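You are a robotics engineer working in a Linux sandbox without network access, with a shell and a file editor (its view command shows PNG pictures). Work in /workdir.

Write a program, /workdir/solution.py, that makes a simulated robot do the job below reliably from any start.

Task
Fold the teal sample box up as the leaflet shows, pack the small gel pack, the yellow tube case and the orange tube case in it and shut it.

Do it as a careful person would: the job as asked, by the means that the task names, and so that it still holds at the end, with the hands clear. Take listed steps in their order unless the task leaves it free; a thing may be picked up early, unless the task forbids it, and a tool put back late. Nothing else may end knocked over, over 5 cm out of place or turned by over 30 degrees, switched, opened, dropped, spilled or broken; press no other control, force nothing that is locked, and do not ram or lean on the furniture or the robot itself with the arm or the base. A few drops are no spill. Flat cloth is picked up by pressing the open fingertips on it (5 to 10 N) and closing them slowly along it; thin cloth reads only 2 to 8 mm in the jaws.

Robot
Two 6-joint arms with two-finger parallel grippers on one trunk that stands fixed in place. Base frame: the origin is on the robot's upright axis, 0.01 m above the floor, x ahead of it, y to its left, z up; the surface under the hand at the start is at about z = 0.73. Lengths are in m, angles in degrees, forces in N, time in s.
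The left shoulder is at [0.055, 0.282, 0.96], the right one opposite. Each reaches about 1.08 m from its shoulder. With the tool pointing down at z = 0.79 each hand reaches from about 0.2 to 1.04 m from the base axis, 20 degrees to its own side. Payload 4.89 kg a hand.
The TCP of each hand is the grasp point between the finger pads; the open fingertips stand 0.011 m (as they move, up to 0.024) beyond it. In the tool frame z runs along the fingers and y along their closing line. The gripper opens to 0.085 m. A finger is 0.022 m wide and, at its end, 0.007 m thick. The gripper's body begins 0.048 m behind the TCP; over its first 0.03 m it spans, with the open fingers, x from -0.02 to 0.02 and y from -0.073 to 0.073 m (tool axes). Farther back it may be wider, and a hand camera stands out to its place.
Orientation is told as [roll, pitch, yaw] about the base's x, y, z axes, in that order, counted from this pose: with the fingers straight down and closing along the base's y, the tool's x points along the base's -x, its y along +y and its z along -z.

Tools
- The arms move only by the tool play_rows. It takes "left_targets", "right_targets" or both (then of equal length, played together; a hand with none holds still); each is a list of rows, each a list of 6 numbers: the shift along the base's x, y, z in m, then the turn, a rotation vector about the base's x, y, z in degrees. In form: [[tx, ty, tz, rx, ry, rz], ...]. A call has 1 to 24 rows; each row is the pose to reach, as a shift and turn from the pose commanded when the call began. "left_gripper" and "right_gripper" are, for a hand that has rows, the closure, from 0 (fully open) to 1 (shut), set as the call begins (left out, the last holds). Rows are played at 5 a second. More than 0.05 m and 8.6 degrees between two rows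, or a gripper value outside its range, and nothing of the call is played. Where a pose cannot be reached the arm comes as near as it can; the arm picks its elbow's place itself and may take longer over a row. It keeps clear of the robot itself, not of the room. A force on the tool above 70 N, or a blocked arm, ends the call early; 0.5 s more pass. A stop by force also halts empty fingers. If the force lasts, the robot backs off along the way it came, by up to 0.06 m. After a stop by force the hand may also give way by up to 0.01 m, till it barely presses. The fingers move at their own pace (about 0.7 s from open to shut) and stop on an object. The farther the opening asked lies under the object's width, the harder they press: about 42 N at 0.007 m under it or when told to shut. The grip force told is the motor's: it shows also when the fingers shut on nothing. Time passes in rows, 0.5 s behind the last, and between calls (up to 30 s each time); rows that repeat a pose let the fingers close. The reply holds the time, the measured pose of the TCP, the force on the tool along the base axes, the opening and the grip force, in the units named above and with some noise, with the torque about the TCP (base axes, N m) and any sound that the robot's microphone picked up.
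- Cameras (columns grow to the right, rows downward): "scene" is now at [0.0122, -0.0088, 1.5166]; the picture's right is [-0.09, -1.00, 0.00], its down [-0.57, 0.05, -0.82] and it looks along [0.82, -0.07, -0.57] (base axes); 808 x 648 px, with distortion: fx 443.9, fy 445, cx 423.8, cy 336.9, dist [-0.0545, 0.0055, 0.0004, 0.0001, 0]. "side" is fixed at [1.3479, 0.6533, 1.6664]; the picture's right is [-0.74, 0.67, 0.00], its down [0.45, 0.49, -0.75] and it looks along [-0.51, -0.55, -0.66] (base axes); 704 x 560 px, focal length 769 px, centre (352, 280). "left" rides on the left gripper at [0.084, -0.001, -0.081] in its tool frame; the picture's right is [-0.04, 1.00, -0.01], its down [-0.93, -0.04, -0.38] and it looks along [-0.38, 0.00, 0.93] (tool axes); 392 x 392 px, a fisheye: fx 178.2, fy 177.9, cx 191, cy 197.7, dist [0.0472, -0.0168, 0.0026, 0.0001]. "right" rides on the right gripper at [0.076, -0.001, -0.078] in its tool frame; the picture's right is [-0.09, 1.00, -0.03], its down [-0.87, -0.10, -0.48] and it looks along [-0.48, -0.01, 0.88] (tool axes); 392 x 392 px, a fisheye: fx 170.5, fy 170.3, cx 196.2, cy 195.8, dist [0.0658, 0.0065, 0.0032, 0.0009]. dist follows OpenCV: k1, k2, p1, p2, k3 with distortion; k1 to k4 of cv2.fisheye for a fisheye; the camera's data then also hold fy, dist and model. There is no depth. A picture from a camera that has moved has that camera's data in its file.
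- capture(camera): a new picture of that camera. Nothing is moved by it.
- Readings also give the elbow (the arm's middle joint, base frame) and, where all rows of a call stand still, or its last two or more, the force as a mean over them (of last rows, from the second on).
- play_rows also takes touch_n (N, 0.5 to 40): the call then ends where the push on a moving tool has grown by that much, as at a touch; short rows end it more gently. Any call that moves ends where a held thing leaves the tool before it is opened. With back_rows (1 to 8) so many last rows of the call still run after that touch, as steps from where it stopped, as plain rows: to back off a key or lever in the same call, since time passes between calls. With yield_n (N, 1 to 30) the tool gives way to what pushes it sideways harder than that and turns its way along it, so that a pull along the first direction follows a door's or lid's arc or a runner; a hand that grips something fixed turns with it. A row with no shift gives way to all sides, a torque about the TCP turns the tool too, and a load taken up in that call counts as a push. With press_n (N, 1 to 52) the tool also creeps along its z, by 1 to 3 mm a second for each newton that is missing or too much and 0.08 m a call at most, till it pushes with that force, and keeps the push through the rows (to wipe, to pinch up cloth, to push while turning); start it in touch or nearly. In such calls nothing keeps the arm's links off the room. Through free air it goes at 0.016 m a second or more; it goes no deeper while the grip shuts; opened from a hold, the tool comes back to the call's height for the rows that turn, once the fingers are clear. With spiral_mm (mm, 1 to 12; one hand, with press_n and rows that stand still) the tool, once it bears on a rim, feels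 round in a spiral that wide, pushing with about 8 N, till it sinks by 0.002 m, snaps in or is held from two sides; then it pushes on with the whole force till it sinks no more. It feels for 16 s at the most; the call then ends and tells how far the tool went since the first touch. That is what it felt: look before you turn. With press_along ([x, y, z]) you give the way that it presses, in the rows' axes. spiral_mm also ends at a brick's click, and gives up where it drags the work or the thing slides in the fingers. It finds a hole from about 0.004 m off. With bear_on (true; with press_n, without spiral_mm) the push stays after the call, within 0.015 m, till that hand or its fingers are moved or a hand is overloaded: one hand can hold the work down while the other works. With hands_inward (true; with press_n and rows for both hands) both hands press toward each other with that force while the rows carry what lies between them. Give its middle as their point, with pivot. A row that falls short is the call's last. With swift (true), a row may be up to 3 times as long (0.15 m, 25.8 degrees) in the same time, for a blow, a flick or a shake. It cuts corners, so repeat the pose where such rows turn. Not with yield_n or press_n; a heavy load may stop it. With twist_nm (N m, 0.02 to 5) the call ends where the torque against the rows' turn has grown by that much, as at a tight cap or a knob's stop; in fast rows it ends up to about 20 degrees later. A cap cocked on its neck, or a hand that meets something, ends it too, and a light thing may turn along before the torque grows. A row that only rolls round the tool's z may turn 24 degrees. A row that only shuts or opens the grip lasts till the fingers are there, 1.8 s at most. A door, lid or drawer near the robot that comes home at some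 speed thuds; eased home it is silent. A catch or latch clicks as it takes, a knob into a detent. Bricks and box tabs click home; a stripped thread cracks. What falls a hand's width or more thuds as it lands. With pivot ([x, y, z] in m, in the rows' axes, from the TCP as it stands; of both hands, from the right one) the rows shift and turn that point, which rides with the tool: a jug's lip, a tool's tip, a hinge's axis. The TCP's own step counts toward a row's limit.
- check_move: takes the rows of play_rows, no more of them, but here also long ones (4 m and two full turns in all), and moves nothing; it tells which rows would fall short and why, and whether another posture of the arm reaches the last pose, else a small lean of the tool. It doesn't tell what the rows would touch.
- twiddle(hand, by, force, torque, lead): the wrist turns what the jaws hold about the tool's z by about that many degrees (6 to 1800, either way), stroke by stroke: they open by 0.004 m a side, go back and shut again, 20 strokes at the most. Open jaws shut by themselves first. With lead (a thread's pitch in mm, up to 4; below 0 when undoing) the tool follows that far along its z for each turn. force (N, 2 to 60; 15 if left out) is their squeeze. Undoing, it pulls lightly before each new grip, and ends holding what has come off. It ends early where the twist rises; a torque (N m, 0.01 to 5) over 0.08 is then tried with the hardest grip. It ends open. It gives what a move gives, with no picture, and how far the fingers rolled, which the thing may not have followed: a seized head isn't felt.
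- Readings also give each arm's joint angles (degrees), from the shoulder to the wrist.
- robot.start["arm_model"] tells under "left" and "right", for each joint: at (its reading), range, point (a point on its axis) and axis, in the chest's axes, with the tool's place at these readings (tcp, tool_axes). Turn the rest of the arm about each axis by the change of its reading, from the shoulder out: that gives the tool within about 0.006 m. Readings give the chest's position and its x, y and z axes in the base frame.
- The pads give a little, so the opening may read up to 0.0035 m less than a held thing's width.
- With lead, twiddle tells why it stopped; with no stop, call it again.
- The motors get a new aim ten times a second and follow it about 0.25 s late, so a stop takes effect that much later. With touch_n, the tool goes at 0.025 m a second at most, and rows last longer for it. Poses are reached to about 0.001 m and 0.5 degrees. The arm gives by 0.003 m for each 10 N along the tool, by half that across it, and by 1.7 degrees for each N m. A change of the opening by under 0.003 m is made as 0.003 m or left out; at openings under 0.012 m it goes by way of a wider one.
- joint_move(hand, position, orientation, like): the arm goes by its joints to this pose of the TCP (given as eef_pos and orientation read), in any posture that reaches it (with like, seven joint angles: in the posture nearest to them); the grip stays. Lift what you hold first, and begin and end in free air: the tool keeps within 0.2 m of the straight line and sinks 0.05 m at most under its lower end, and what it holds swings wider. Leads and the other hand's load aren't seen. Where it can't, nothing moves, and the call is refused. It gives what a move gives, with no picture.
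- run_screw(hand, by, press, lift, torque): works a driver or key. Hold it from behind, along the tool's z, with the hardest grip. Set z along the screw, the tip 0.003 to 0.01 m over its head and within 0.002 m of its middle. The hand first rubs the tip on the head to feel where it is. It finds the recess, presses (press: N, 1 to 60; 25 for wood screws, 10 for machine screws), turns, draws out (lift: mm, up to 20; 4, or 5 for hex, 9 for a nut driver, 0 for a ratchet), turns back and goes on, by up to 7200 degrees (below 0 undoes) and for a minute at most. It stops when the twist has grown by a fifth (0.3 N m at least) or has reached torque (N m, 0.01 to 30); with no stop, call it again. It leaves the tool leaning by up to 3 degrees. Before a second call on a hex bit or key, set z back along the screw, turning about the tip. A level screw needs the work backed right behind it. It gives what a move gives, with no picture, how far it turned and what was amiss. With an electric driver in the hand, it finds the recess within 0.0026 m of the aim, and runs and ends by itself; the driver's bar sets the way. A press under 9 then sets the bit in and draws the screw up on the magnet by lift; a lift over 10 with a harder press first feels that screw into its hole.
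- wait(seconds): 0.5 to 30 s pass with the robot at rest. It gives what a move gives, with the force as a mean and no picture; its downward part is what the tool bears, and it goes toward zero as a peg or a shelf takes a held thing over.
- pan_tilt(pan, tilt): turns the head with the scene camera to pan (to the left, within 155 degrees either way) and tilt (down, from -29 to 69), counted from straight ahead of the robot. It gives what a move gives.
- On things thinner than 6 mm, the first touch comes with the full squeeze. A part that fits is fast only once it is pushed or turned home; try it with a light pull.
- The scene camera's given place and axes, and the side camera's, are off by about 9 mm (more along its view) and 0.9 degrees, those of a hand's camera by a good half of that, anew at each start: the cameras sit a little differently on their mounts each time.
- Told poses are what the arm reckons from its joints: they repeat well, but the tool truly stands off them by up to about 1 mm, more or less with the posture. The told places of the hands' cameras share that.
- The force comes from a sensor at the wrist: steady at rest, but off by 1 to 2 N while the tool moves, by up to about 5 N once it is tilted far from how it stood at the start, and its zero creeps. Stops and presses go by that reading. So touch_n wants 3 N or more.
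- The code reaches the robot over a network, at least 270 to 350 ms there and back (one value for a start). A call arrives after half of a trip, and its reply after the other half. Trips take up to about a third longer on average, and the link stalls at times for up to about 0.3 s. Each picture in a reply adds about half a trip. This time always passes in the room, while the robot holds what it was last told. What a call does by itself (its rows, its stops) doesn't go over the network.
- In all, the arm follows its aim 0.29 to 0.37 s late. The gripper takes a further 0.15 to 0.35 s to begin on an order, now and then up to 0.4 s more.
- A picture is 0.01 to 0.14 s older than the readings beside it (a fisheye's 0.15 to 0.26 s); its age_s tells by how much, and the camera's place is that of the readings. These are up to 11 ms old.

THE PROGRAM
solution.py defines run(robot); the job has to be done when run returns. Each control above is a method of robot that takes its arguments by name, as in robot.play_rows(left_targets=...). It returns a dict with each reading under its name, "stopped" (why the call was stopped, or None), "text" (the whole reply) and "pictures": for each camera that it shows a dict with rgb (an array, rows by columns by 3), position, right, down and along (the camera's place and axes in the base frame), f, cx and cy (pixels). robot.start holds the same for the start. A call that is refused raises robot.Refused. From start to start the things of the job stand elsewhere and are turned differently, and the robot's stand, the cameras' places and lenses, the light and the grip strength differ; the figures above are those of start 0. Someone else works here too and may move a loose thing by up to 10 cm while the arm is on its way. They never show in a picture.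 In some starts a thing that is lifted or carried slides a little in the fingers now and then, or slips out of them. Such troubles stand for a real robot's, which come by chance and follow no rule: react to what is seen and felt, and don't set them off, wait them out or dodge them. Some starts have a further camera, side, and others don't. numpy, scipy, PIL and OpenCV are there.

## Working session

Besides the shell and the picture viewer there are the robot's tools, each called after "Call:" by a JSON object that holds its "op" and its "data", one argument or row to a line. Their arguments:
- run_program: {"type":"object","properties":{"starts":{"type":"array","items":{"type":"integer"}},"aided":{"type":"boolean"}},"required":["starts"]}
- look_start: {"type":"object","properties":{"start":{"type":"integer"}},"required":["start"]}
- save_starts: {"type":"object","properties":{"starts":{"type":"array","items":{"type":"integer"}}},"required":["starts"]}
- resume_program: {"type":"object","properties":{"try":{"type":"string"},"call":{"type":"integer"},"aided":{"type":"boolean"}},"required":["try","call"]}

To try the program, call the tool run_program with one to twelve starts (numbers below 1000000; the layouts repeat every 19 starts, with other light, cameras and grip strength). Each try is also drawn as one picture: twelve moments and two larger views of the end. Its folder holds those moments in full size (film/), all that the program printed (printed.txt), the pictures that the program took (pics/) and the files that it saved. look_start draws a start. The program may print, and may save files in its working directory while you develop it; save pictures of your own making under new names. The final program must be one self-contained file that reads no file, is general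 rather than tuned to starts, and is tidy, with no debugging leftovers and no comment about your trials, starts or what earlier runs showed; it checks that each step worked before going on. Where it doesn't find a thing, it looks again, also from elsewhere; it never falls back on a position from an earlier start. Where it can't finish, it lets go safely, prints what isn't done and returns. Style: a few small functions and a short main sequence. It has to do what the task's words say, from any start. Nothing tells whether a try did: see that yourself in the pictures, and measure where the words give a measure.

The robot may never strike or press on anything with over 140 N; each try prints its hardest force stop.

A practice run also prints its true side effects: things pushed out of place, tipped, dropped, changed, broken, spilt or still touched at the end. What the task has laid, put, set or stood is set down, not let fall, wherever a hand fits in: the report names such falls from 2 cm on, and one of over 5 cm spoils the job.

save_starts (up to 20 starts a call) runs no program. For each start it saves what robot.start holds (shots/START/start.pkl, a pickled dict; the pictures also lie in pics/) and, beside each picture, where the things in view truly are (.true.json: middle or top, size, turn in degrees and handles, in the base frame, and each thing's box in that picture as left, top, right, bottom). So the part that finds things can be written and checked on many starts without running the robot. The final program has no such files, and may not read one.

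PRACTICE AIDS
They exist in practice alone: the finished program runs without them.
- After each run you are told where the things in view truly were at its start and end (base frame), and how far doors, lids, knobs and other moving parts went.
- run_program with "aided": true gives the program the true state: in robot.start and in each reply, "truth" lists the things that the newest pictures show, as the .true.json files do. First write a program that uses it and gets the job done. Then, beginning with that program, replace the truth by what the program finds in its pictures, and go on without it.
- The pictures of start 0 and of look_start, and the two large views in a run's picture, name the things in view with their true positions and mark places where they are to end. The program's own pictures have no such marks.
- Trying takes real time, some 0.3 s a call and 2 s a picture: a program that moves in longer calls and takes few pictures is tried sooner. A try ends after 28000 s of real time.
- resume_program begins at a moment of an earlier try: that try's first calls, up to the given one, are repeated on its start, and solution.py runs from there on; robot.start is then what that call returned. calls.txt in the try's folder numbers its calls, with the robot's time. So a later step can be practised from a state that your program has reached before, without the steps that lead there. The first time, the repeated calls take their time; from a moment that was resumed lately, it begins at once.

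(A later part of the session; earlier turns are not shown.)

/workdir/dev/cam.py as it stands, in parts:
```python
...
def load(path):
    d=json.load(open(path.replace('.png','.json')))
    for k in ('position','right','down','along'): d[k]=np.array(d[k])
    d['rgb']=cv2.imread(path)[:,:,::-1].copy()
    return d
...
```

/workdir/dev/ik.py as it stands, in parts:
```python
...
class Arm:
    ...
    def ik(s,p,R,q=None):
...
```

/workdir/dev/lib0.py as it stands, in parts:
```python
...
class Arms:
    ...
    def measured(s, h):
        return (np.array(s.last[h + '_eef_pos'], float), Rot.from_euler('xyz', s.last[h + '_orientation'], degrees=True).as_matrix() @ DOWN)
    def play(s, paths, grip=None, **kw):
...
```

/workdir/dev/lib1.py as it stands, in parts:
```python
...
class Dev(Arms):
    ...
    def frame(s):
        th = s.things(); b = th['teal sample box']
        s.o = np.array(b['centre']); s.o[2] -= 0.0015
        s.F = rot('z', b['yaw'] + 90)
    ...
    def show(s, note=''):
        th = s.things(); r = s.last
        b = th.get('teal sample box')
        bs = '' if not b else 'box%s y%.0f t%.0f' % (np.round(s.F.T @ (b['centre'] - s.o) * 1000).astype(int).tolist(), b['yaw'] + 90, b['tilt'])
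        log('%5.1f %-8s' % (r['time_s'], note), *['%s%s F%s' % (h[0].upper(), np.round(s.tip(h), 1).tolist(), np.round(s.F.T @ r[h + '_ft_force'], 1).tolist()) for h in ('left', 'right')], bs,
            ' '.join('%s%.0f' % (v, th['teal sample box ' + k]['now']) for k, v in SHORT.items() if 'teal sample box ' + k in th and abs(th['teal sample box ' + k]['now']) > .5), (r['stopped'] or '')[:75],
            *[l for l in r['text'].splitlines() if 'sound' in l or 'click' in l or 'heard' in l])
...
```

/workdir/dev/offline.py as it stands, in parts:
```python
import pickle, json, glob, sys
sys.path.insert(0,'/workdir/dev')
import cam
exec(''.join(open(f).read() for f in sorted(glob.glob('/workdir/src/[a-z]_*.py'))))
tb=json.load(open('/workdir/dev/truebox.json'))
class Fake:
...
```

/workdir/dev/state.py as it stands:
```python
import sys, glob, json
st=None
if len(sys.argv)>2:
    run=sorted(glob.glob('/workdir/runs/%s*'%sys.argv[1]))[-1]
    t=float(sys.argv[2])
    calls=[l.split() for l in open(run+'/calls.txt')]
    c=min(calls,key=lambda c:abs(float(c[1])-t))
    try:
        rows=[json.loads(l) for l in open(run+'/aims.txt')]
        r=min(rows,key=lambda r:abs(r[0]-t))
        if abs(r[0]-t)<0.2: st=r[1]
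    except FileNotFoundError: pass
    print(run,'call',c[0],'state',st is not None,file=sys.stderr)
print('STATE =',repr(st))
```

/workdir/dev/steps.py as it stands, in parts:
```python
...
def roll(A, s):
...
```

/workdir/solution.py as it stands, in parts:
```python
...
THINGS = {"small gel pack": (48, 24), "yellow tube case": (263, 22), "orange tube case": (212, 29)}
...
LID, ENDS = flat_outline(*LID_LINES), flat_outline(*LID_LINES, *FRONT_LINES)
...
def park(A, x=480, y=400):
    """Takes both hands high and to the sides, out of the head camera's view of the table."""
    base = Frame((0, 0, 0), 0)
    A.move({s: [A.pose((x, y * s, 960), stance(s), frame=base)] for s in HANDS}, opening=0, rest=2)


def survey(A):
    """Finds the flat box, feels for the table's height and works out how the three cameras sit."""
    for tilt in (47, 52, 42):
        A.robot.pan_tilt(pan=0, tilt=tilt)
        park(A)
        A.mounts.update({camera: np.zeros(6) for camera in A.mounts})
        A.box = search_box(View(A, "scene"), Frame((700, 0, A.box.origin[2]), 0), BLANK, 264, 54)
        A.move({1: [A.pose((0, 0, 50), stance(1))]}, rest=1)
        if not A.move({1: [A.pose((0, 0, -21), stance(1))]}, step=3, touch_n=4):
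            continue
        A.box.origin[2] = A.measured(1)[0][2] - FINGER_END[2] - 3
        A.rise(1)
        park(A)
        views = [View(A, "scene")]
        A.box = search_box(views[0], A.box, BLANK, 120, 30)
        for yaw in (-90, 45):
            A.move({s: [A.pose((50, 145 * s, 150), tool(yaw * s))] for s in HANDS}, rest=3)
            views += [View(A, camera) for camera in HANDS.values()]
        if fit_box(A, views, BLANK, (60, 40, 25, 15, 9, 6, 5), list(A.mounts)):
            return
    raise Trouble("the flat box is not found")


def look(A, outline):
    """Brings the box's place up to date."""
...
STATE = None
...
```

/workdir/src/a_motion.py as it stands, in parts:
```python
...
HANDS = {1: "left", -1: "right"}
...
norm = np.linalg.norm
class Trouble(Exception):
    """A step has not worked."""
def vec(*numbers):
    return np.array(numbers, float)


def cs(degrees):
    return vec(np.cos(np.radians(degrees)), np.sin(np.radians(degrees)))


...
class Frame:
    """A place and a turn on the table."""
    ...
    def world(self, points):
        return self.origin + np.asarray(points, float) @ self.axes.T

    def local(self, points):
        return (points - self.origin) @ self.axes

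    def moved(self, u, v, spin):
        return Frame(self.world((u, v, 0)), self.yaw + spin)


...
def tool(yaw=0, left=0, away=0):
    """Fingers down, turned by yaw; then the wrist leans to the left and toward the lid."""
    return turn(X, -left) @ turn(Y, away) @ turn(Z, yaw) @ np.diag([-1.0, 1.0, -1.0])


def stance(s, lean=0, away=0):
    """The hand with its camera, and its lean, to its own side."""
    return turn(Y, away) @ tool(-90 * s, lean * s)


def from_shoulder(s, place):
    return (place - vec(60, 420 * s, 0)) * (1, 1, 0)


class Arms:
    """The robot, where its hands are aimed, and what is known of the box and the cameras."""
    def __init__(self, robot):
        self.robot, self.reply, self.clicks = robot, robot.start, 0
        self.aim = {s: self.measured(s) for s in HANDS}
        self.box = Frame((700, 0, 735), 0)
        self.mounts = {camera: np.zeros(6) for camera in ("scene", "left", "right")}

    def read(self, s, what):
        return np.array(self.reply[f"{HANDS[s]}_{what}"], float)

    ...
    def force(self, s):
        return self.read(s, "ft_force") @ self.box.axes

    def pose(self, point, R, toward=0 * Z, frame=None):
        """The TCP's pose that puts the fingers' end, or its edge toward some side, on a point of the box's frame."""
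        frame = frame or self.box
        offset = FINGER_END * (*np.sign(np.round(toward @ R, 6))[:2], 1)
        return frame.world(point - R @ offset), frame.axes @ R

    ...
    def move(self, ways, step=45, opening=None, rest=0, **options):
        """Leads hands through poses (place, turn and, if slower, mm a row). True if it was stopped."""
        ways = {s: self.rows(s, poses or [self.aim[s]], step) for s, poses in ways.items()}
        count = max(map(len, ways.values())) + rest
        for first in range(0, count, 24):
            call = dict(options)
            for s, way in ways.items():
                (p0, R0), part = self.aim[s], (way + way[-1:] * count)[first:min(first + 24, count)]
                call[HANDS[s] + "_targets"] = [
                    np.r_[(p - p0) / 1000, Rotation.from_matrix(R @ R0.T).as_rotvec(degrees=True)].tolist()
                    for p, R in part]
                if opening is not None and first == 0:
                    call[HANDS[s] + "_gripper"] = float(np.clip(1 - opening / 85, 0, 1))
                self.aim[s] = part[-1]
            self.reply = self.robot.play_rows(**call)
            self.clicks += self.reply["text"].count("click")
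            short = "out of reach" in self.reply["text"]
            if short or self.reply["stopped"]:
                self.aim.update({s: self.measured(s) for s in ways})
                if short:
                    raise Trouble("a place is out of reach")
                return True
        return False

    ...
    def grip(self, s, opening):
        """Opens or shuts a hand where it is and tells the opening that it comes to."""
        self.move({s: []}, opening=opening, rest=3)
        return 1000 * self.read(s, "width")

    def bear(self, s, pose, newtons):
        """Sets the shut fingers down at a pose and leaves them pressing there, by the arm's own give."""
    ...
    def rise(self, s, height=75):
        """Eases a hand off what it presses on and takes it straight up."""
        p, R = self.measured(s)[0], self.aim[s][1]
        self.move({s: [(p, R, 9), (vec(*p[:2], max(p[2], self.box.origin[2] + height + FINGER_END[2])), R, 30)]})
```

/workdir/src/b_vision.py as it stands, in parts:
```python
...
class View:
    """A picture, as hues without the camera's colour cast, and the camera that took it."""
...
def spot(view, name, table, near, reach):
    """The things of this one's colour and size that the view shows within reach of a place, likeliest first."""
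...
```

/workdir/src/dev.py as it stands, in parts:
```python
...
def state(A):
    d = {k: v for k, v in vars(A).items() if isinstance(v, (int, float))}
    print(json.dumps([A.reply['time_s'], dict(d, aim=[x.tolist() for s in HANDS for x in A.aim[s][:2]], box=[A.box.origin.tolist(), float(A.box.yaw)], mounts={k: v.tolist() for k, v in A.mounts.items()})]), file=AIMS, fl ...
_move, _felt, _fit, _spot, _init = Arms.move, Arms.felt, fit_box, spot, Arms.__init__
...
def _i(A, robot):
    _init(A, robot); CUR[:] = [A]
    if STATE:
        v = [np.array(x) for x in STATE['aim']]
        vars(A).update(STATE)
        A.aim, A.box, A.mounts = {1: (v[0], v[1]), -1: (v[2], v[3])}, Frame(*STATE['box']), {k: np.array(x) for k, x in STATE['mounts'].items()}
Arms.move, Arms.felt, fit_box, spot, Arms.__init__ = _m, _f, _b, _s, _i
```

View /workdir/tmp/a.png

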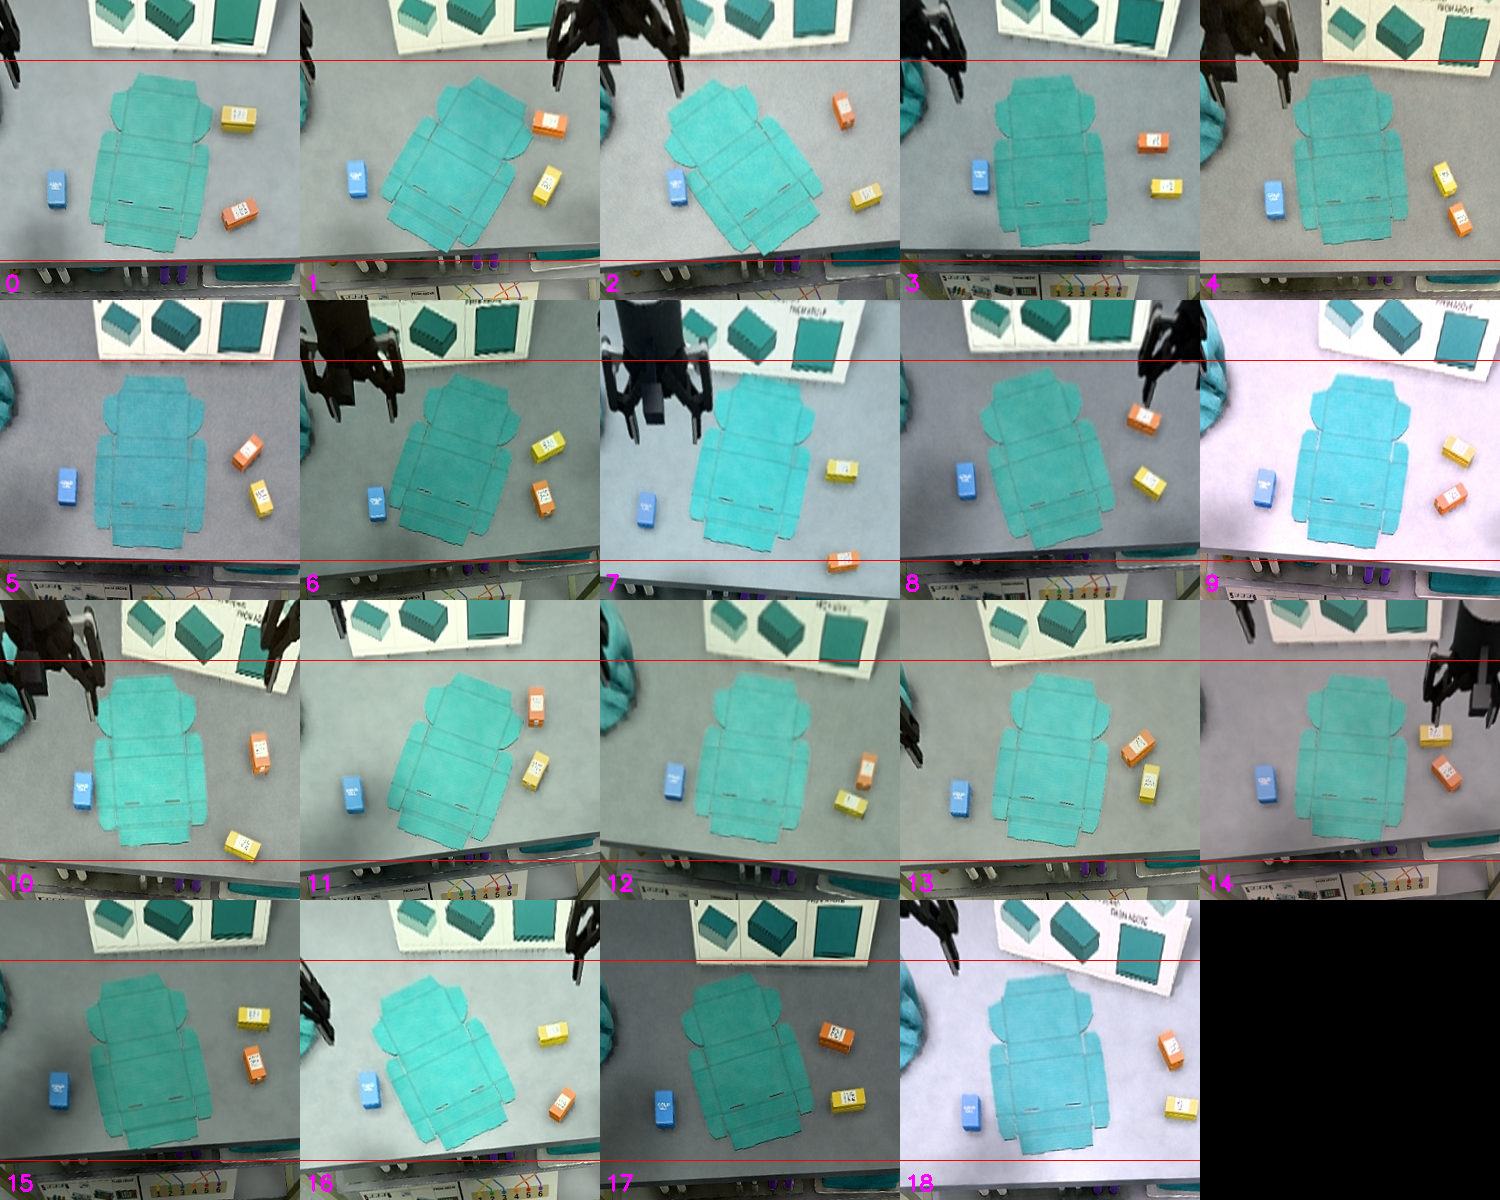

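```bash
cd /workdir && cat > src/d_fold.py <<'E'
# ---------------------------------------------------------------- folding

def check(worked, fault):
    if not worked:
        raise Trouble(fault)


def aside(A, s, u=0):
    return A.pose((u, 160 * s, 100), stance(s))


def hold(A, s, u, v, newtons=35):
    """Presses the card onto the table; v counts toward the hand's own side."""
    A.bear(s, A.pose((u, s * v, 3), stance(s, 24), -Z), newtons)


def fold_plane(A, s, hinge, out, lean=0):
    """Poses with the edge of the fingers that faces a crease so far out from it and so high."""
    R = stance(s, 0, -lean) if out[1] else tool(0, s * lean)
    return lambda far, z: A.pose(vec(*hinge, z) + far * out, R, -out - Z)


def lift_edge(A, s, at, length, outline):
    """Presses the fingers against the cut edge of a flat panel and takes that edge up with them."""
    A.move({s: [at(length + 5, 75)]}, rest=2)
    look(A, outline)
    r = length - 6
    A.move({s: [(*at(length + 5, 8), 25), (*at(length + 5, -2), 5), (*at(r, -2), 4)]})
    heights = [z for z in (1.7, 6, 12, 20, 28, 45, 60) if z < 0.8 * r] + [0.85 * r]
    A.move({s: [at(np.sqrt(r * r - z * z), z) for z in heights]})


def crease(A, s, at, length, end, outline, dwell=2):
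    """Raises a panel and bends it on to the angle end, from which it springs back by about half."""
    def push(angles):
        r = length - 9.5
        return [at(length * c + 1.5 * n, length * n - 9.5) if c > 0.01 else at(r * c + 1.5 * n, 1.5 + r * n - 1.5 * c)
                for c, n in map(cs, angles)]

    for _ in range(3):
        lift_edge(A, s, at, length, outline)
        A.move({s: [at(length - 6, 0.7 * length), at(length + 5, length / 2), at(length + 5, length / 6)]}, rest=4)
        if A.felt(s, push((25, 40, 55, 70, 90))) > 1.2:
            A.move({s: push(np.linspace(90, end, 6))}, rest=dwell)
            return A.move({s: push(np.linspace(end, 0.55 * end, 5)) + [at(35, 35), at(35, 75)]})
    raise Trouble("a panel does not come up")


def fold_ear(A, s, way):
    """Turns a side's back ear (way 1) in square, or its front ear (-1) so that it will lean on the front wall."""
    def push(angles):
        for angle in angles:
            c, n = cs(angle)
            off = 1.5 + 11 * abs(c) + 9 * abs(n)
            yield at(58 + r * c + off * n, 95 - r * n + off * c, np.interp(angle, (40, 100, 130, 170), (8, 24, 24, 12)))

    at = lambda u, v, z: A.pose((way * u, s * v, z), stance(s))
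    r, end = (34, 165) if way > 0 else (38, 125)
    A.move({s: [at(58 + r, 135, 60), at(58 + r, 135, 8)]}, step=30, rest=4)
    check(A.felt(s, list(push(range(-10, 91, 20)))) > 0.0, "an ear does not turn in")
    A.move({s: list(push(np.linspace(90, end, 5)))}, rest=3)
    A.move({s: [at(25, 58, 25), at(25, 62, 75), at(25, 135, 75)]}, step=35)


def fold_sides(A, s):
    """Raises both sides and turns their four ears in; hand s is left holding the box down."""
    for holder, v in ((s, 15), (-s, 42)):
        hold(A, holder, 0, v)
        A.rise(-holder)
        crease(A, -holder, fold_plane(A, -holder, (0, -91.5 * holder), -holder * Y), 45, 158, ENDS, dwell=35)
    for way in (1, -1):
        fold_ear(A, s, way)
    hold(A, s, 40, 15)
    A.rise(-s)
    for way in (1, -1):
        fold_ear(A, -s, way)


def front_point(wall, roll, r):
    """A point on the inner wall's outer face, r from its crease, for angles of the front wall and of its roll."""
    along = lambda angle: vec(-cs(angle)[0], cs(angle)[1])
    return (vec(-61.5, 1.5) + 45 * along(wall) + 7 * along(wall + roll / 2)
            + r * along(wall + roll) + 1.5 * along(wall + roll - 90))


def raise_front(A, s, push):
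    """Raises the front wall once, so that it stays half way up."""
    at = fold_plane(A, s, (-61.5, 0), -X)
    for _ in range(3):
        lift_edge(A, s, at, 95, ENDS)
        A.move({s: [at(70, 74), at(100, 60), push(-165, 60), (*push(-165, 9), 20)]}, rest=4)
        way = [push(*front_point(a, min(20, 2 * a - 30), 44) - (0, 19)) for a in (17, 25, 35, 45, 55, 65, 75, 85)]
        raised = A.felt(s, way) > 1.2
        A.move({s: [push(*front_point(a, 10, 44) - (0, 19)) for a in (70, 55, 42)]})
        if raised:
            return
    raise Trouble("the front wall does not come up")


def pinch_side(A, s):
    at = lambda v, z: A.pose((15, s * v, z), tool(180))
    A.rise(s)
    A.move({s: [at(60, 80), at(97, 65), (*at(97, 8), 25)]}, opening=40)
    A.move({s: [at(91.5, 6)]}, step=3, opening=0, rest=4)
    check(0.001 < A.read(s, "width") < 0.007, "the side is not in the fingers")
    look(A, LID)


def roll_front(A, s):
    """Hand s raises the front wall and rolls it over the ears, while the other hand keeps a side upright."""
    push = lambda u, z, away=-8, face=X: A.pose((u, 11 * s, z - 2), stance(s, 10, away), face - Z)
    raise_front(A, s, push)
    pinch_side(A, -s)
    A.move({s: [push(*front_point(a, 15, 44) - (0, 19)) for a in (55, 70, 85)]})
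    A.move({s: [push(*front_point(90, roll, 26)) for roll in (35, 55, 75, 90)]}, step=4)
    A.move({s: [push(*p, -X) for p in ((-32.5, 48, 0), (-31, 42, 5), (-31.5, 35, 10), (-34, 28, 15))]}, step=3)


def lock_front(A, s):
    """Hand s pushes the inner wall's foot home and presses on its top till both tabs click into the floor."""
    at = lambda u, z: A.pose((u, 10 * s, z), stance(s, 22, 8), -X - Z)
    A.clicks = 0
    A.move({s: [at(-33, 22), at(-36, 13), at(-37, 7), at(-37, 0)]}, step=3)
    A.grip(-s, 20)
    A.move({-s: [A.pose((15, -91.5 * s, 58), tool(180, -8 * s))]})
    A.move({-s: [A.pose((20, -95 * s, 70), tool(150 * s, -12 * s)), A.pose((20, -30 * s, 66), stance(-s, 24))]},
           opening=0)
    hold(A, -s, 25, 14, 50)
    for newtons in (40, 48, 55):
        for u in range(-42, -97, -6):
            if A.move({s: [at(u, np.interp(u, (-42, -48, -66), (3, 5, 8)))]}) or A.force(s)[0] > newtons:
                break
        A.move({s: [(*at(-40, 10), 12), at(-35, 75), aside(A, s)]}, rest=2)
        look(A, LID)
        A.bear(s, A.pose((-58, 10 * s, 48), stance(s, 22), -Z), 20)
        A.rise(s)
        if A.clicks >= 2:
            return
        A.move({s: [at(-15, 75), (*at(-15, 5), 20), (*at(-37, 3), 8)]})
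    raise Trouble("the inner wall's tabs do not click home")


def carry_tray(A, s, goal):
    """Takes the tray by its front wall and slides it to a goal."""
    at = lambda z: A.pose((-58, 0, z), stance(s, 22))
    A.move({hand: [aside(A, hand, -40)] for hand in HANDS}, rest=2)
    look(A, tray_outline)
    A.move({s: [at(75), (*at(14), 25)]}, opening=36)
    check(7.5 < A.grip(s, 6) < 13, "the front wall is not in the fingers")
    A.box = goal
    A.move({s: [at(14.5)]}, step=15)
    A.grip(s, 30)
    A.rise(s)
    A.grip(s, 0)


def fold_back_wall(A, s):
    """With the lid held down, hand s tips the tray up about the back wall's crease and lets it back to rest."""
    at = lambda angle, r: A.pose((61.5 - r * cs(angle)[0], 0, 1.5 + r * cs(angle)[1]), tool(), X)
    for r in (123.5, 122, 120.5):
        A.move({s: [at(28, 160)]}, rest=4)
        look(A, tray_outline)
        way = [(*at(15, 136), 20), (*at(16, r), 4)] + [at(angle, r) for angle in (16, 18, 22, *range(29, 102, 8))]
        tipped = A.felt(s, way) > 3
        A.move({s: [at(angle, r + 2) for angle in range(95, 46, -8)] + [at(47, 165)]})
        if tipped:
            return A.move({s: [aside(A, s, -40)]})
    raise Trouble("the back wall does not fold")


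def fold_lid(A, s):
    """Folds the back wall, the wings so far that they stay square, and the flap less, so that it will grip."""
    wing = lambda hand: crease(A, hand, fold_plane(A, hand, (172, 87 * hand), hand * Y, 15), 36, 185, LID)
    hold(A, -s, 165, 8)
    fold_back_wall(A, s)
    wing(s)
    crease(A, s, fold_plane(A, s, (220, 34 * s), X, 28), 36, 110, LID)
    hold(A, s, 172, 45)
    A.rise(-s)
    wing(-s)
    A.move({-s: [aside(A, -s, 100)]})
    A.move({s: [A.pose((61.5 + 110.5 * c - 3 * n, 45 * s, 110.5 * n + 3 * c), stance(s, 24), -Z)
                for c, n in map(cs, range(0, 81, 8))]}, step=16)


def fold_box(A):
    home = A.box
    s = 1 if home.yaw > np.degrees(np.arctan2(home.origin[1], home.origin[0])) else -1  # its wrist can turn right round
    fold_sides(A, s)
    roll_front(A, -s)
    lock_front(A, -s)
    A.rise(s)
    s, stretch = far_hand(A)
    carry_tray(A, s, home.moved(-np.clip(stretch - 875, 85, 125), 0, 0))
    fold_lid(A, s)
    carry_tray(A, s, home.moved(-65, 0, 0))


def far_hand(A):
    """The hand that best reaches behind the lid, and how far its wrist would be from its shoulder there."""
    stretch = {s: norm(from_shoulder(s, A.box.world((275, 150 * s, 0)))) for s in HANDS}
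    return min(stretch.items(), key=lambda item: item[1])


E
cat > src/e_pack.py <<'E'
# ---------------------------------------------------------------- packing

def over(A, frame, height):
    """The pose that grips a thing lying at a frame, raised by a height."""
    return A.pose((0, 0, 5 + height), tool(), frame=frame)


def sightings(A, name, camera):
    """What a camera takes for this thing between the table's front edge and the leaflet."""
    seen = spot(View(A, camera), name, A.box.origin[2], A.box.origin, 480)
    return [thing for thing in seen if abs(thing.frame.origin[0] - A.home.origin[0]) < 255]


def follow(A, s, name, thing):
    """Takes a hand over a thing, again if it turns out to lie elsewhere. None if it is not there."""
    for _ in range(4):
        middle = A.box.yaw - 20 * s
        thing = thing._replace(frame=Frame(thing.frame.origin, middle + (thing.frame.yaw - middle + 90) % 180 - 90))
        p, R = over(A, thing.frame, 90)
        if norm(p - A.aim[s][0]) < 10 and A.read(s, "width") > 0.08:
            return thing
        A.move({s: [(p, R)]}, opening=85, rest=3)
        seen = spot(View(A, HANDS[s]), name, A.box.origin[2], thing.frame.origin, 180)
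        if not seen:
            return None
        thing = seen[0]


def find(A, name):
    """Looks for a thing, from other places too if need be, and takes the nearer hand over it."""
    for place in ((480, 400), (640, 330), (450, 180)):
        park(A, *place)
        for camera in A.mounts:
            for guess in sightings(A, name, camera)[:1]:
                s = 1 if A.box.local(guess.frame.origin)[1] > 0 else -1
                thing = follow(A, s, name, guess)
                if thing:
                    return s, thing
                park(A, *place)
    raise Trouble(f"the {name} is not found")


def holding(A, s):
    return A.read(s, "grasp_force") > 4 and A.read(s, "width") > 0.014


def grasp(A, s, thing):
    """Goes down round a thing and shuts the fingers just far enough to hold it. True if they do."""
    A.move({s: [over(A, thing.frame, 50)]}, opening=thing.width + 10, rest=2)
    if not A.move({s: [over(A, thing.frame, 0)]}, touch_n=5):
        for opening in np.arange(thing.width - 5, 12, -3.5):
            A.grip(s, opening)
            if A.read(s, "grasp_force") > 12:
                return True
    return False


def set_down(A, s, place):
    """Lowers what a hand holds till it lies at a place, and lets go of it."""
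    if not A.move({s: [over(A, place, 8)]}, touch_n=5):
        A.move({s: [over(A, place, -0.5)]}, step=2, touch_n=4)


def release(A, s, width):
    A.grip(s, width)
    A.rise(s, 95)


def corners(thing):
    return thing.frame.world([(a * thing.length / 2, b * thing.width / 2, 0) for a, b in product((1, -1), repeat=2)])


def make_room(A):
    """Moves things aside that lie where the fingers have to come down beside the flat box."""
    places = A.box.world([(u, s * v, 0) for s in HANDS for u, v in ((-96, 135), (0, 153), (60, 140), (92, 140))])

    def in_the_way(thing, shift=0 * Y, margin=16):
        gaps = abs(thing.frame.local(places - shift))[:, :2] - (thing.length / 2, thing.width / 2)
        return (gaps < margin).all(1).any()

    park(A)
    for name, _ in product(THINGS, range(3)):
        if any(map(in_the_way, sightings(A, name, "scene")[:1])):
            s, thing = find(A, name)
            shift = next(d for d in np.outer(range(0, 200, 5), s * A.box.axes[:, 1]) if not in_the_way(thing, d, 26))
            if grasp(A, s, thing):
                place = Frame(thing.frame.origin + shift, thing.frame.yaw)
                A.move({s: [over(A, thing.frame, 8), over(A, place, 8)]}, step=10)
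                set_down(A, s, place)
            release(A, s, thing.width + 10)
            park(A)


def pack_one(A, name, lane):
    """Lays a thing lengthwise in the tray, at the v that lane gives for its width, and tells where it lies."""
    for _ in range(5):
        s, thing = find(A, name)
        place = lambda: Frame(A.box.world((5, lane(thing.width), 3)), A.box.yaw)
        if grasp(A, s, thing) and not A.move({s: [over(A, thing.frame, 62), over(A, place(), 59)]}, step=25, rest=2):
            look(A, tray_outline)
            A.move({s: [over(A, place(), 59)]}, step=25)
            if holding(A, s):
                set_down(A, s, place())
        release(A, s, thing.width + 4)
        A.move({s: []}, opening=85, rest=4)
        look(A, tray_outline)
        for laid in spot(View(A, HANDS[s]), name, A.box.origin[2] + 3, A.box.origin, 150)[:1]:
            u, v, _ = place().local(corners(laid)).T
            if max(abs(u)) < 52 and max(abs(v)) < thing.width / 2 + 6:
                return thing.width
    raise Trouble(f"the {name} does not come to lie in the box")


def pack(A):
    """One thing goes to each side, clear of the wings' way, and the last one between them."""
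    first, second, third = THINGS
    left = pack_one(A, first, lambda width: 76 - width / 2)
    right = pack_one(A, second, lambda width: width / 2 - 76)
    pack_one(A, third, lambda width: (right - left) / 2)


E
cat > src/f_shut.py <<'E'
# ---------------------------------------------------------------- shutting

def lid_point(lid, r, flap=0, down=0):
    """A point on the outer face, r along the lid and then down the flap, with the back wall upright."""
    along = lambda angle: vec(-cs(angle)[1], 0, cs(angle)[0])
    return vec(61.5, 0, 46.5) + r * along(lid) + down * along(lid + flap) + 1.5 * along(lid + flap - 90)


def on_lid(A, s, lid):
    away = np.interp(lid, (0, 45, 68, 90), (0, 22, 22, 0))
    return A.pose(lid_point(lid, 80) + 22 * s * Y, tool(0, 25 * s, away), -X - Z)


def swing_lid(A, s):
    """Hand s brings the lid over till its wings are between the sides, while the other holds the tray down."""
    behind = lambda u, z: A.pose((u, 22 * s, z), tool(0, 25 * s, -5), -X - Z)
    guard = lambda u, z: A.pose((u, -8 * s, z), tool(0, -20 * s, -35), -X - Z)
    A.move({s: [A.pose((120, 170 * s, 190), tool(0, 25 * s))], -s: [guard(-58, 110)]}, opening=0, rest=2)
    look(A, tray_outline)
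    A.bear(-s, guard(-58.5, 48), 22)
    A.move({s: [behind(222, 165), (*behind(222, 45), 25)]})
    A.move({s: [behind(61.5 + 160 * c, 160 * n - 30) for c, n in map(cs, (28, 36, 45, 55, 65, 75, 85, 90))]})
    A.move({s: [on_lid(A, s, lid) for lid in (10, 20, 30, 40, 48)]}, step=8, rest=2)
    check(norm(A.force(s)) < 15, "a wing has not gone inside")
    A.rise(-s, 65)
    A.move({-s: [guard(-110, 70), guard(-110, 110)]})


def tuck_flap(A, s):
    """The other hand bends the flap in while hand s lowers the lid, so that it passes inside the front wall."""
    on_flap = lambda lid, flap, down: A.pose(lid_point(lid, 113.5, flap, down) - 8 * s * Y, tool(0, -20 * s, -20), X - Z)
    A.move({s: [on_lid(A, s, lid) for lid in (56, 63)]}, step=8)
    A.move({-s: [on_flap(63, 15, 28)] + [(*on_flap(63, flap, 28), 6) for flap in (35, 50, 65, 80, 95, 108)]})
    for lid, flap, down in ((68, 108, 27), (72, 107, 25), (77, 100, 17)):
        A.move({s: [on_lid(A, s, lid)], -s: [on_flap(lid, flap, down)]})
        check(norm(A.force(s)) < 20, "the flap has not gone inside")
    A.move({-s: [A.pose((-110, -8 * s, 70), tool(0, -20 * s, -35)), A.pose((-110, -150 * s, 90), tool())]})


def shut_box(A):
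    s = far_hand(A)[0]
    park(A)
    swing_lid(A, s)
    tuck_flap(A, s)
    for seconds in (4, 15, 30):
        A.move({s: [on_lid(A, s, lid) for lid in (82, 88, 95)]}, step=4)
        A.robot.wait(seconds=seconds)
        A.rise(s, 70)
        A.move({s: []}, rest=15)
        if A.felt(s, [(*on_lid(A, s, 87.5), 5)]) < 0.8:
            return
    raise Trouble("the lid does not stay down")


E
cat > src/g_main.py <<'E'
# ---------------------------------------------------------------- the job

def withdraw(A):
    """Sets down what is still held and takes both hands clear."""
    for s in HANDS:
        if holding(A, s):
            A.move({s: [(A.aim[s][0] - 80 * Z, A.aim[s][1])]}, step=3, touch_n=4)
        if A.read(s, "width") > 0.001:
            A.grip(s, 1000 * A.read(s, "width") + 12)
        A.rise(s, 180)
    park(A)


def run(robot):
    A = Arms(robot)
    steps = [("finding the box", survey), ("making room", make_room), ("folding the box", fold_box),
             ("packing it", pack), ("shutting it", shut_box)]
    try:
        while steps:
            steps[0][1](A)
            steps.pop(0)
    except (Trouble, robot.Refused) as trouble:
        print(f"Stopped because {trouble}. Not done: {', '.join(name for name, _ in steps)}.")
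    try:
        withdraw(A)
    except (Trouble, robot.Refused) as trouble:
        print(f"The hands could not be taken clear: {trouble}.")
E
python3 - <<'E'
s=open('/workdir/src/a_motion.py').read()
s=s.replace("self.box = Frame((700, 0, 735), 0)","self.box = self.home = Frame((700, 0, 735), 0)  # the middle of the work area, till the box is found")
open('/workdir/src/a_motion.py','w').write(s)
s=open('/workdir/src/c_look.py').read()
s=s.replace("list(A.mounts)):\n            return","list(A.mounts)):\n            A.home = A.box\n            return")
open('/workdir/src/c_look.py','w').write(s)
s=open('/workdir/src/d_fold.py').read()
s=s.replace("    home = A.box\n","    home = A.home\n")
open('/workdir/src/d_fold.py','w').write(s)
s=open('/workdir/src/dev.py').read()
s=s.replace("box=[A.box.origin.tolist(), float(A.box.yaw)],","box=[A.box.origin.tolist(), float(A.box.yaw)], home=[A.home.origin.tolist(), float(A.home.yaw)],")
s=s.replace("        vars(A).update(STATE)\n","        vars(A).update(STATE); A.home = Frame(*STATE['home'])\n")
open('/workdir/src/dev.py','w').write(s)
E
cat > dev/dry.py <<'E'
"""Dry run of src/: IK, joint limits and hand-to-hand clearance, with perfect vision. usage: dry.py start..."""
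import sys, os, pickle, glob, json, inspect, numpy as np
sys.path.insert(0,'/workdir/dev')
from ik import Arm
from scipy.spatial.transform import Rotation as Ro
T0=np.diag([-1.,1,-1])
def spheres(w):
    h=w/2; S=[]
    for sg in (1,-1):
        for d,y,r in ((6,h+2,7),(18,h+3,9),(32,h+5,11),(50,h*.8+17,15),(68,h*.5+32,17),(88,h*.25+45,19),(110,36,20)):
            S.append((0,sg*y,24-d,r))
    S+=[(0,0,24-95,24),(0,0,24-125,38),(0,0,24-155,40),(0,0,24-195,46),(0,0,24-245,58),(0,0,24-290,58),(84,0,-92,24),(65,0,-120,20),(-40,0,-140,20)]
    return np.array(S,float)
class Refused(Exception): pass
class Mock:
    Refused=Refused
    def __init__(s,start):
        s.start=start; s.t=0; s.n=0; s.pics=0; s.worst={}
        s.p={h:(1000*np.array(start[h+'_eef_pos']),Ro.from_euler('xyz',start[h+'_orientation'],degrees=True).as_matrix()@T0) for h in('left','right')}
        s.w={h:1000*start[h+'_width'] for h in s.p}; s.arm={h:Arm(start,h) for h in s.p}
    def reply(s):
        r=dict(s.start,time_s=s.t,stopped=None,text='click click')
        for h,(p,R) in s.p.items():
            r[h+'_eef_pos']=p/1000; r[h+'_orientation']=Ro.from_matrix(R@T0.T).as_euler('xyz',degrees=True); r[h+'_width']=s.w[h]/1000; r[h+'_ft_force']=[60,0,60]; r[h+'_grasp_force']=20
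        return r
    def note(s,k,v,who):
        if v<s.worst.get((k,who),(1e9,))[0]: s.worst[k,who]=(v,s.extra)
    def play_rows(s,**k):
        p0=dict(s.p); n=max(len(k.get(h+'_targets',[])) for h in p0); w0=dict(s.w)
        f=sys._getframe(2)
        while f.f_code.co_name in('felt','grip','bear','rise','hold'): f=f.f_back
        who='%s:%d'%(f.f_code.co_name,f.f_lineno)
        for h in p0:
            if h+'_gripper' in k: s.w[h]=85*(1-k[h+'_gripper'])
        for i in range(n):
            for h in p0:
                if h+'_targets' in k:
                    r=np.array(k[h+'_targets'][i]); s.p[h]=(p0[h][0]+1000*r[:3],Ro.from_rotvec(r[3:],degrees=True).as_matrix()@p0[h][1])
                    if i%2==0 or i==n-1:
                        a=s.arm[h]; q,e=a.ik(*s.p[h]); s.extra=h[0]
                        if e>1: s.note('FAIL',-e,who)
                        else: a.q=q; s.note('elbow',np.degrees(q[2]),who); s.note('roll',175-abs(np.degrees(q[5])),who)
            C={}
            for h,(p,R) in s.p.items():
                S=spheres(max(s.w[h],w0[h]) if i<5 else s.w[h]); C[h]=(p+S[:,:3]@R.T,S[:,3])
            D=np.linalg.norm(C['left'][0][:,None]-C['right'][0],axis=2)-C['left'][1][:,None]-C['right'][1]
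            s.extra=tuple(map(int,np.unravel_index(D.argmin(),D.shape))); s.note('clear',D.min(),who)
        s.t+=n/5+.9; s.n+=1
        return s.reply()
    def wait(s,seconds): s.t+=seconds; return s.reply()
LIM={'FAIL':0,'elbow':float(os.environ.get('ELBOW',30)),'roll':10,'clear':float(os.environ.get('LIMIT',20))}
tb=json.load(open('/workdir/dev/truebox.json'))
for arg in sys.argv[1:]:
    m={}; exec(compile(''.join(open(f).read() for f in sorted(glob.glob('/workdir/src/[a-z]_*.py'))),'sol','exec'),m)
    k=arg if ',' not in arg else '0'
    R=Mock(pickle.load(open('/workdir/shots/%s/start.pkl'%k,'rb')))
    T=np.array(tb[k] if ',' not in arg else eval(arg)); A=m['Arms'](R); A.box=A.home=m['Frame'](1000*T[:3]-[0,0,1.5],T[3])
    m['look']=m['check']=lambda *a:None; m['norm']=np.linalg.norm
    felt=m['Arms'].felt; m['Arms'].felt=lambda A,*a:felt(A,*a)+(0 if sys._getframe(1).f_code.co_name=='shut_box' else 9)
    m['park'](A); m['fold_box'](A); m['shut_box'](A)
    print(arg,'calls',R.n,'time %.0f'%R.t,*['| %s %s %.0f %s'%(k,w,v,x) for (k,w),(v,x) in R.worst.items() if v<LIM[k]])
E
python3 dev/dry.py 0 2; LIMIT=-99 python3 dev/dry.py 1 4 7 9 12 13 16 18 "0.78,0,0.735,0" "0.58,0,0.735,0"
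```

```text
0 calls 123 time 323 | clear roll_front:438 15 (22, 17) | clear lock_front:450 10 (4, 0) | clear lock_front:455 17 (0, 4)
2 calls 123 time 323 | elbow <lambda>:59 29 r | elbow fold_ear:381 24 r | clear roll_front:438 15 (17, 22) | clear lock_front:450 10 (7, 11) | clear lock_front:455 19 (11, 7)
1 calls 123 time 323
4 calls 123 time 322
7 calls 123 time 322 | elbow lift_edge:347 26 l | elbow <lambda>:59 6 l | elbow fold_ear:381 10 l | elbow fold_ear:383 6 l | FAIL fold_ear:381 -20 l | FAIL <lambda>:59 -212 l | elbow roll_front:438 24 l | elbow fold_lid:496 11 l | elbow fold_lid:501 14 l
9 calls 123 time 322
12 calls 123 time 323
13 calls 123 time 322
16 calls 123 time 322 | elbow <lambda>:59 12 r | elbow fold_ear:381 13 r | elbow fold_ear:383 23 r | FAIL <lambda>:59 -58 r | elbow fold_lid:496 21 r | elbow fold_lid:501 23 r
18 calls 123 time 322
0.78,0,0.735,0 calls 123 time 324 | elbow lift_edge:347 22 l | elbow lift_edge:350 24 l | elbow crease:364 25 l | elbow <lambda>:59 29 l | elbow crease:367 26 l | roll pinch_side:425 9 r | roll pinch_side:426 9 r | roll lock_front:446 9 r | roll lock_front:447 7 r | elbow swing_lid:668 11 l | FAIL swing_lid:668 -95 l
0.58,0,0.735,0 calls 123 time 321
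```

```bash
cd /workdir && ls && wc -l src/*.py && cat mk.sh && cat src/a_motion.py
```

```text
__pycache__
dev
lg.sh
mk.sh
pics
runs
shots
solution.py
src
start0
tmp
  152 src/a_motion.py
  127 src/b_vision.py
   43 src/c_look.py
  204 src/d_fold.py
   63 src/dev.py
  121 src/e_pack.py
   54 src/f_shut.py
   27 src/g_main.py
  791 total
#!/bin/bash
# mk.sh [extra.py [RUN TIME]] : dev build; mk.sh final : clean build
cd /workdir
if [ "$1" = final ]; then cat src/[a-z]_*.py > solution.py; else
(cat src/[a-z]_*.py; python3 dev/state.py $2 $3; cat src/dev.py; [ -f "$1" ] && cat $1) > solution.py; fi
python3 -m py_compile solution.py; date
"""Folds the teal sample box, packs the gel pack and both tube cases in it and shuts it.

Lengths are in mm. Most places are given in the box's frame: u toward the lid, v to the left and
z up from the table. s is 1 for the left hand or side and -1 for the right one.
"""
from collections import namedtuple
from itertools import product

import cv2
import numpy as np
from scipy.ndimage import map_coordinates
from scipy.optimize import least_squares
from scipy.spatial.transform import Rotation

HANDS = {1: "left", -1: "right"}
FINGER_END = np.array([11, 7.5, 24])  # a corner of the shut fingers' end, from the TCP
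X, Y, Z = np.eye(3)
norm = np.linalg.norm


class Trouble(Exception):
    """A step has not worked."""


def vec(*numbers):
    return np.array(numbers, float)


def cs(degrees):
    return vec(np.cos(np.radians(degrees)), np.sin(np.radians(degrees)))


def turn(axis, degrees):
    return Rotation.from_rotvec(np.radians(degrees) * np.asarray(axis, float)).as_matrix()


class Frame:
    """A place and a turn on the table."""

    def __init__(self, origin, yaw):
        self.origin, self.yaw, self.axes = vec(*origin), yaw, turn(Z, yaw)

    def world(self, points):
        return self.origin + np.asarray(points, float) @ self.axes.T

    def local(self, points):
        return (points - self.origin) @ self.axes

    def moved(self, u, v, spin):
        return Frame(self.world((u, v, 0)), self.yaw + spin)


# ---------------------------------------------------------------- moving

def tool(yaw=0, left=0, away=0):
    """Fingers down, turned by yaw; then the wrist leans to the left and toward the lid."""
    return turn(X, -left) @ turn(Y, away) @ turn(Z, yaw) @ np.diag([-1.0, 1.0, -1.0])


def stance(s, lean=0, away=0):
    """The hand with its camera, and its lean, to its own side."""
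    return turn(Y, away) @ tool(-90 * s, lean * s)


def from_shoulder(s, place):
    return (place - vec(60, 420 * s, 0)) * (1, 1, 0)


class Arms:
    """The robot, where its hands are aimed, and what is known of the box and the cameras."""

    def __init__(self, robot):
        self.robot, self.reply, self.clicks = robot, robot.start, 0
        self.aim = {s: self.measured(s) for s in HANDS}
        self.box = self.home = Frame((700, 0, 735), 0)  # the middle of the work area, till the box is found
        self.mounts = {camera: np.zeros(6) for camera in ("scene", "left", "right")}

    def read(self, s, what):
        return np.array(self.reply[f"{HANDS[s]}_{what}"], float)

    def measured(self, s):
        angles = Rotation.from_euler("xyz", self.read(s, "orientation"), degrees=True)
        return 1000 * self.read(s, "eef_pos"), angles.as_matrix() @ tool()

    def force(self, s):
        return self.read(s, "ft_force") @ self.box.axes

    def pose(self, point, R, toward=0 * Z, frame=None):
        """The TCP's pose that puts the fingers' end, or its edge toward some side, on a point of the box's frame."""
        frame = frame or self.box
        offset = FINGER_END * (*np.sign(np.round(toward @ R, 6))[:2], 1)
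        return frame.world(point - R @ offset), frame.axes @ R

    def rows(self, s, poses, step):
        out, (p0, R0) = [], self.aim[s]
        for p, R, *own_step in poses:
            spin = Rotation.from_matrix(R @ R0.T).as_rotvec(degrees=True)
            n = int(max(norm(p - p0) / min(own_step + [step]), norm(spin) / 8.4)) + 1
            out += [(p0 + (p - p0) * k / n, turn(spin, k / n) @ R0) for k in range(1, n + 1)]
            p0, R0 = p, R
        return out

    def move(self, ways, step=45, opening=None, rest=0, **options):
        """Leads hands through poses (place, turn and, if slower, mm a row). True if it was stopped."""
        ways = {s: self.rows(s, poses or [self.aim[s]], step) for s, poses in ways.items()}
        count = max(map(len, ways.values())) + rest
        for first in range(0, count, 24):
            call = dict(options)
            for s, way in ways.items():
                (p0, R0), part = self.aim[s], (way + way[-1:] * count)[first:min(first + 24, count)]
                call[HANDS[s] + "_targets"] = [
                    np.r_[(p - p0) / 1000, Rotation.from_matrix(R @ R0.T).as_rotvec(degrees=True)].tolist()
                    for p, R in part]
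                if opening is not None and first == 0:
                    call[HANDS[s] + "_gripper"] = float(np.clip(1 - opening / 85, 0, 1))
                self.aim[s] = part[-1]
            self.reply = self.robot.play_rows(**call)
            self.clicks += self.reply["text"].count("click")
            short = "out of reach" in self.reply["text"]
            if short or self.reply["stopped"]:
                self.aim.update({s: self.measured(s) for s in ways})
                if short:
                    raise Trouble("a place is out of reach")
                return True
        return False

    def felt(self, s, poses):
        """Leads a resting hand through poses and tells by how much the force on it has changed."""
        before = self.force(s)
        self.move({s: poses}, rest=4)
        return norm(self.force(s) - before)

    def grip(self, s, opening):
        """Opens or shuts a hand where it is and tells the opening that it comes to."""
        self.move({s: []}, opening=opening, rest=3)
        return 1000 * self.read(s, "width")

    def bear(self, s, pose, newtons):
        """Sets the shut fingers down at a pose and leaves them pressing there, by the arm's own give."""
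        p, R = pose
        out = from_shoulder(s, p)
        aim = p - newtons * (0.11 * out / norm(out) + 0.47 * Z)
        self.move({s: [(p + 60 * Z, R), (p + 9 * Z, R, 25), (p, R, 5), (aim, R, 7)]})
        if self.force(s)[2] < 0.4 * newtons:
            raise Trouble("the fingers have not come to bear on the box")

    def rise(self, s, height=75):
        """Eases a hand off what it presses on and takes it straight up."""
        p, R = self.measured(s)[0], self.aim[s][1]
        self.move({s: [(p, R, 9), (vec(*p[:2], max(p[2], self.box.origin[2] + height + FINGER_END[2])), R, 30)]})
```

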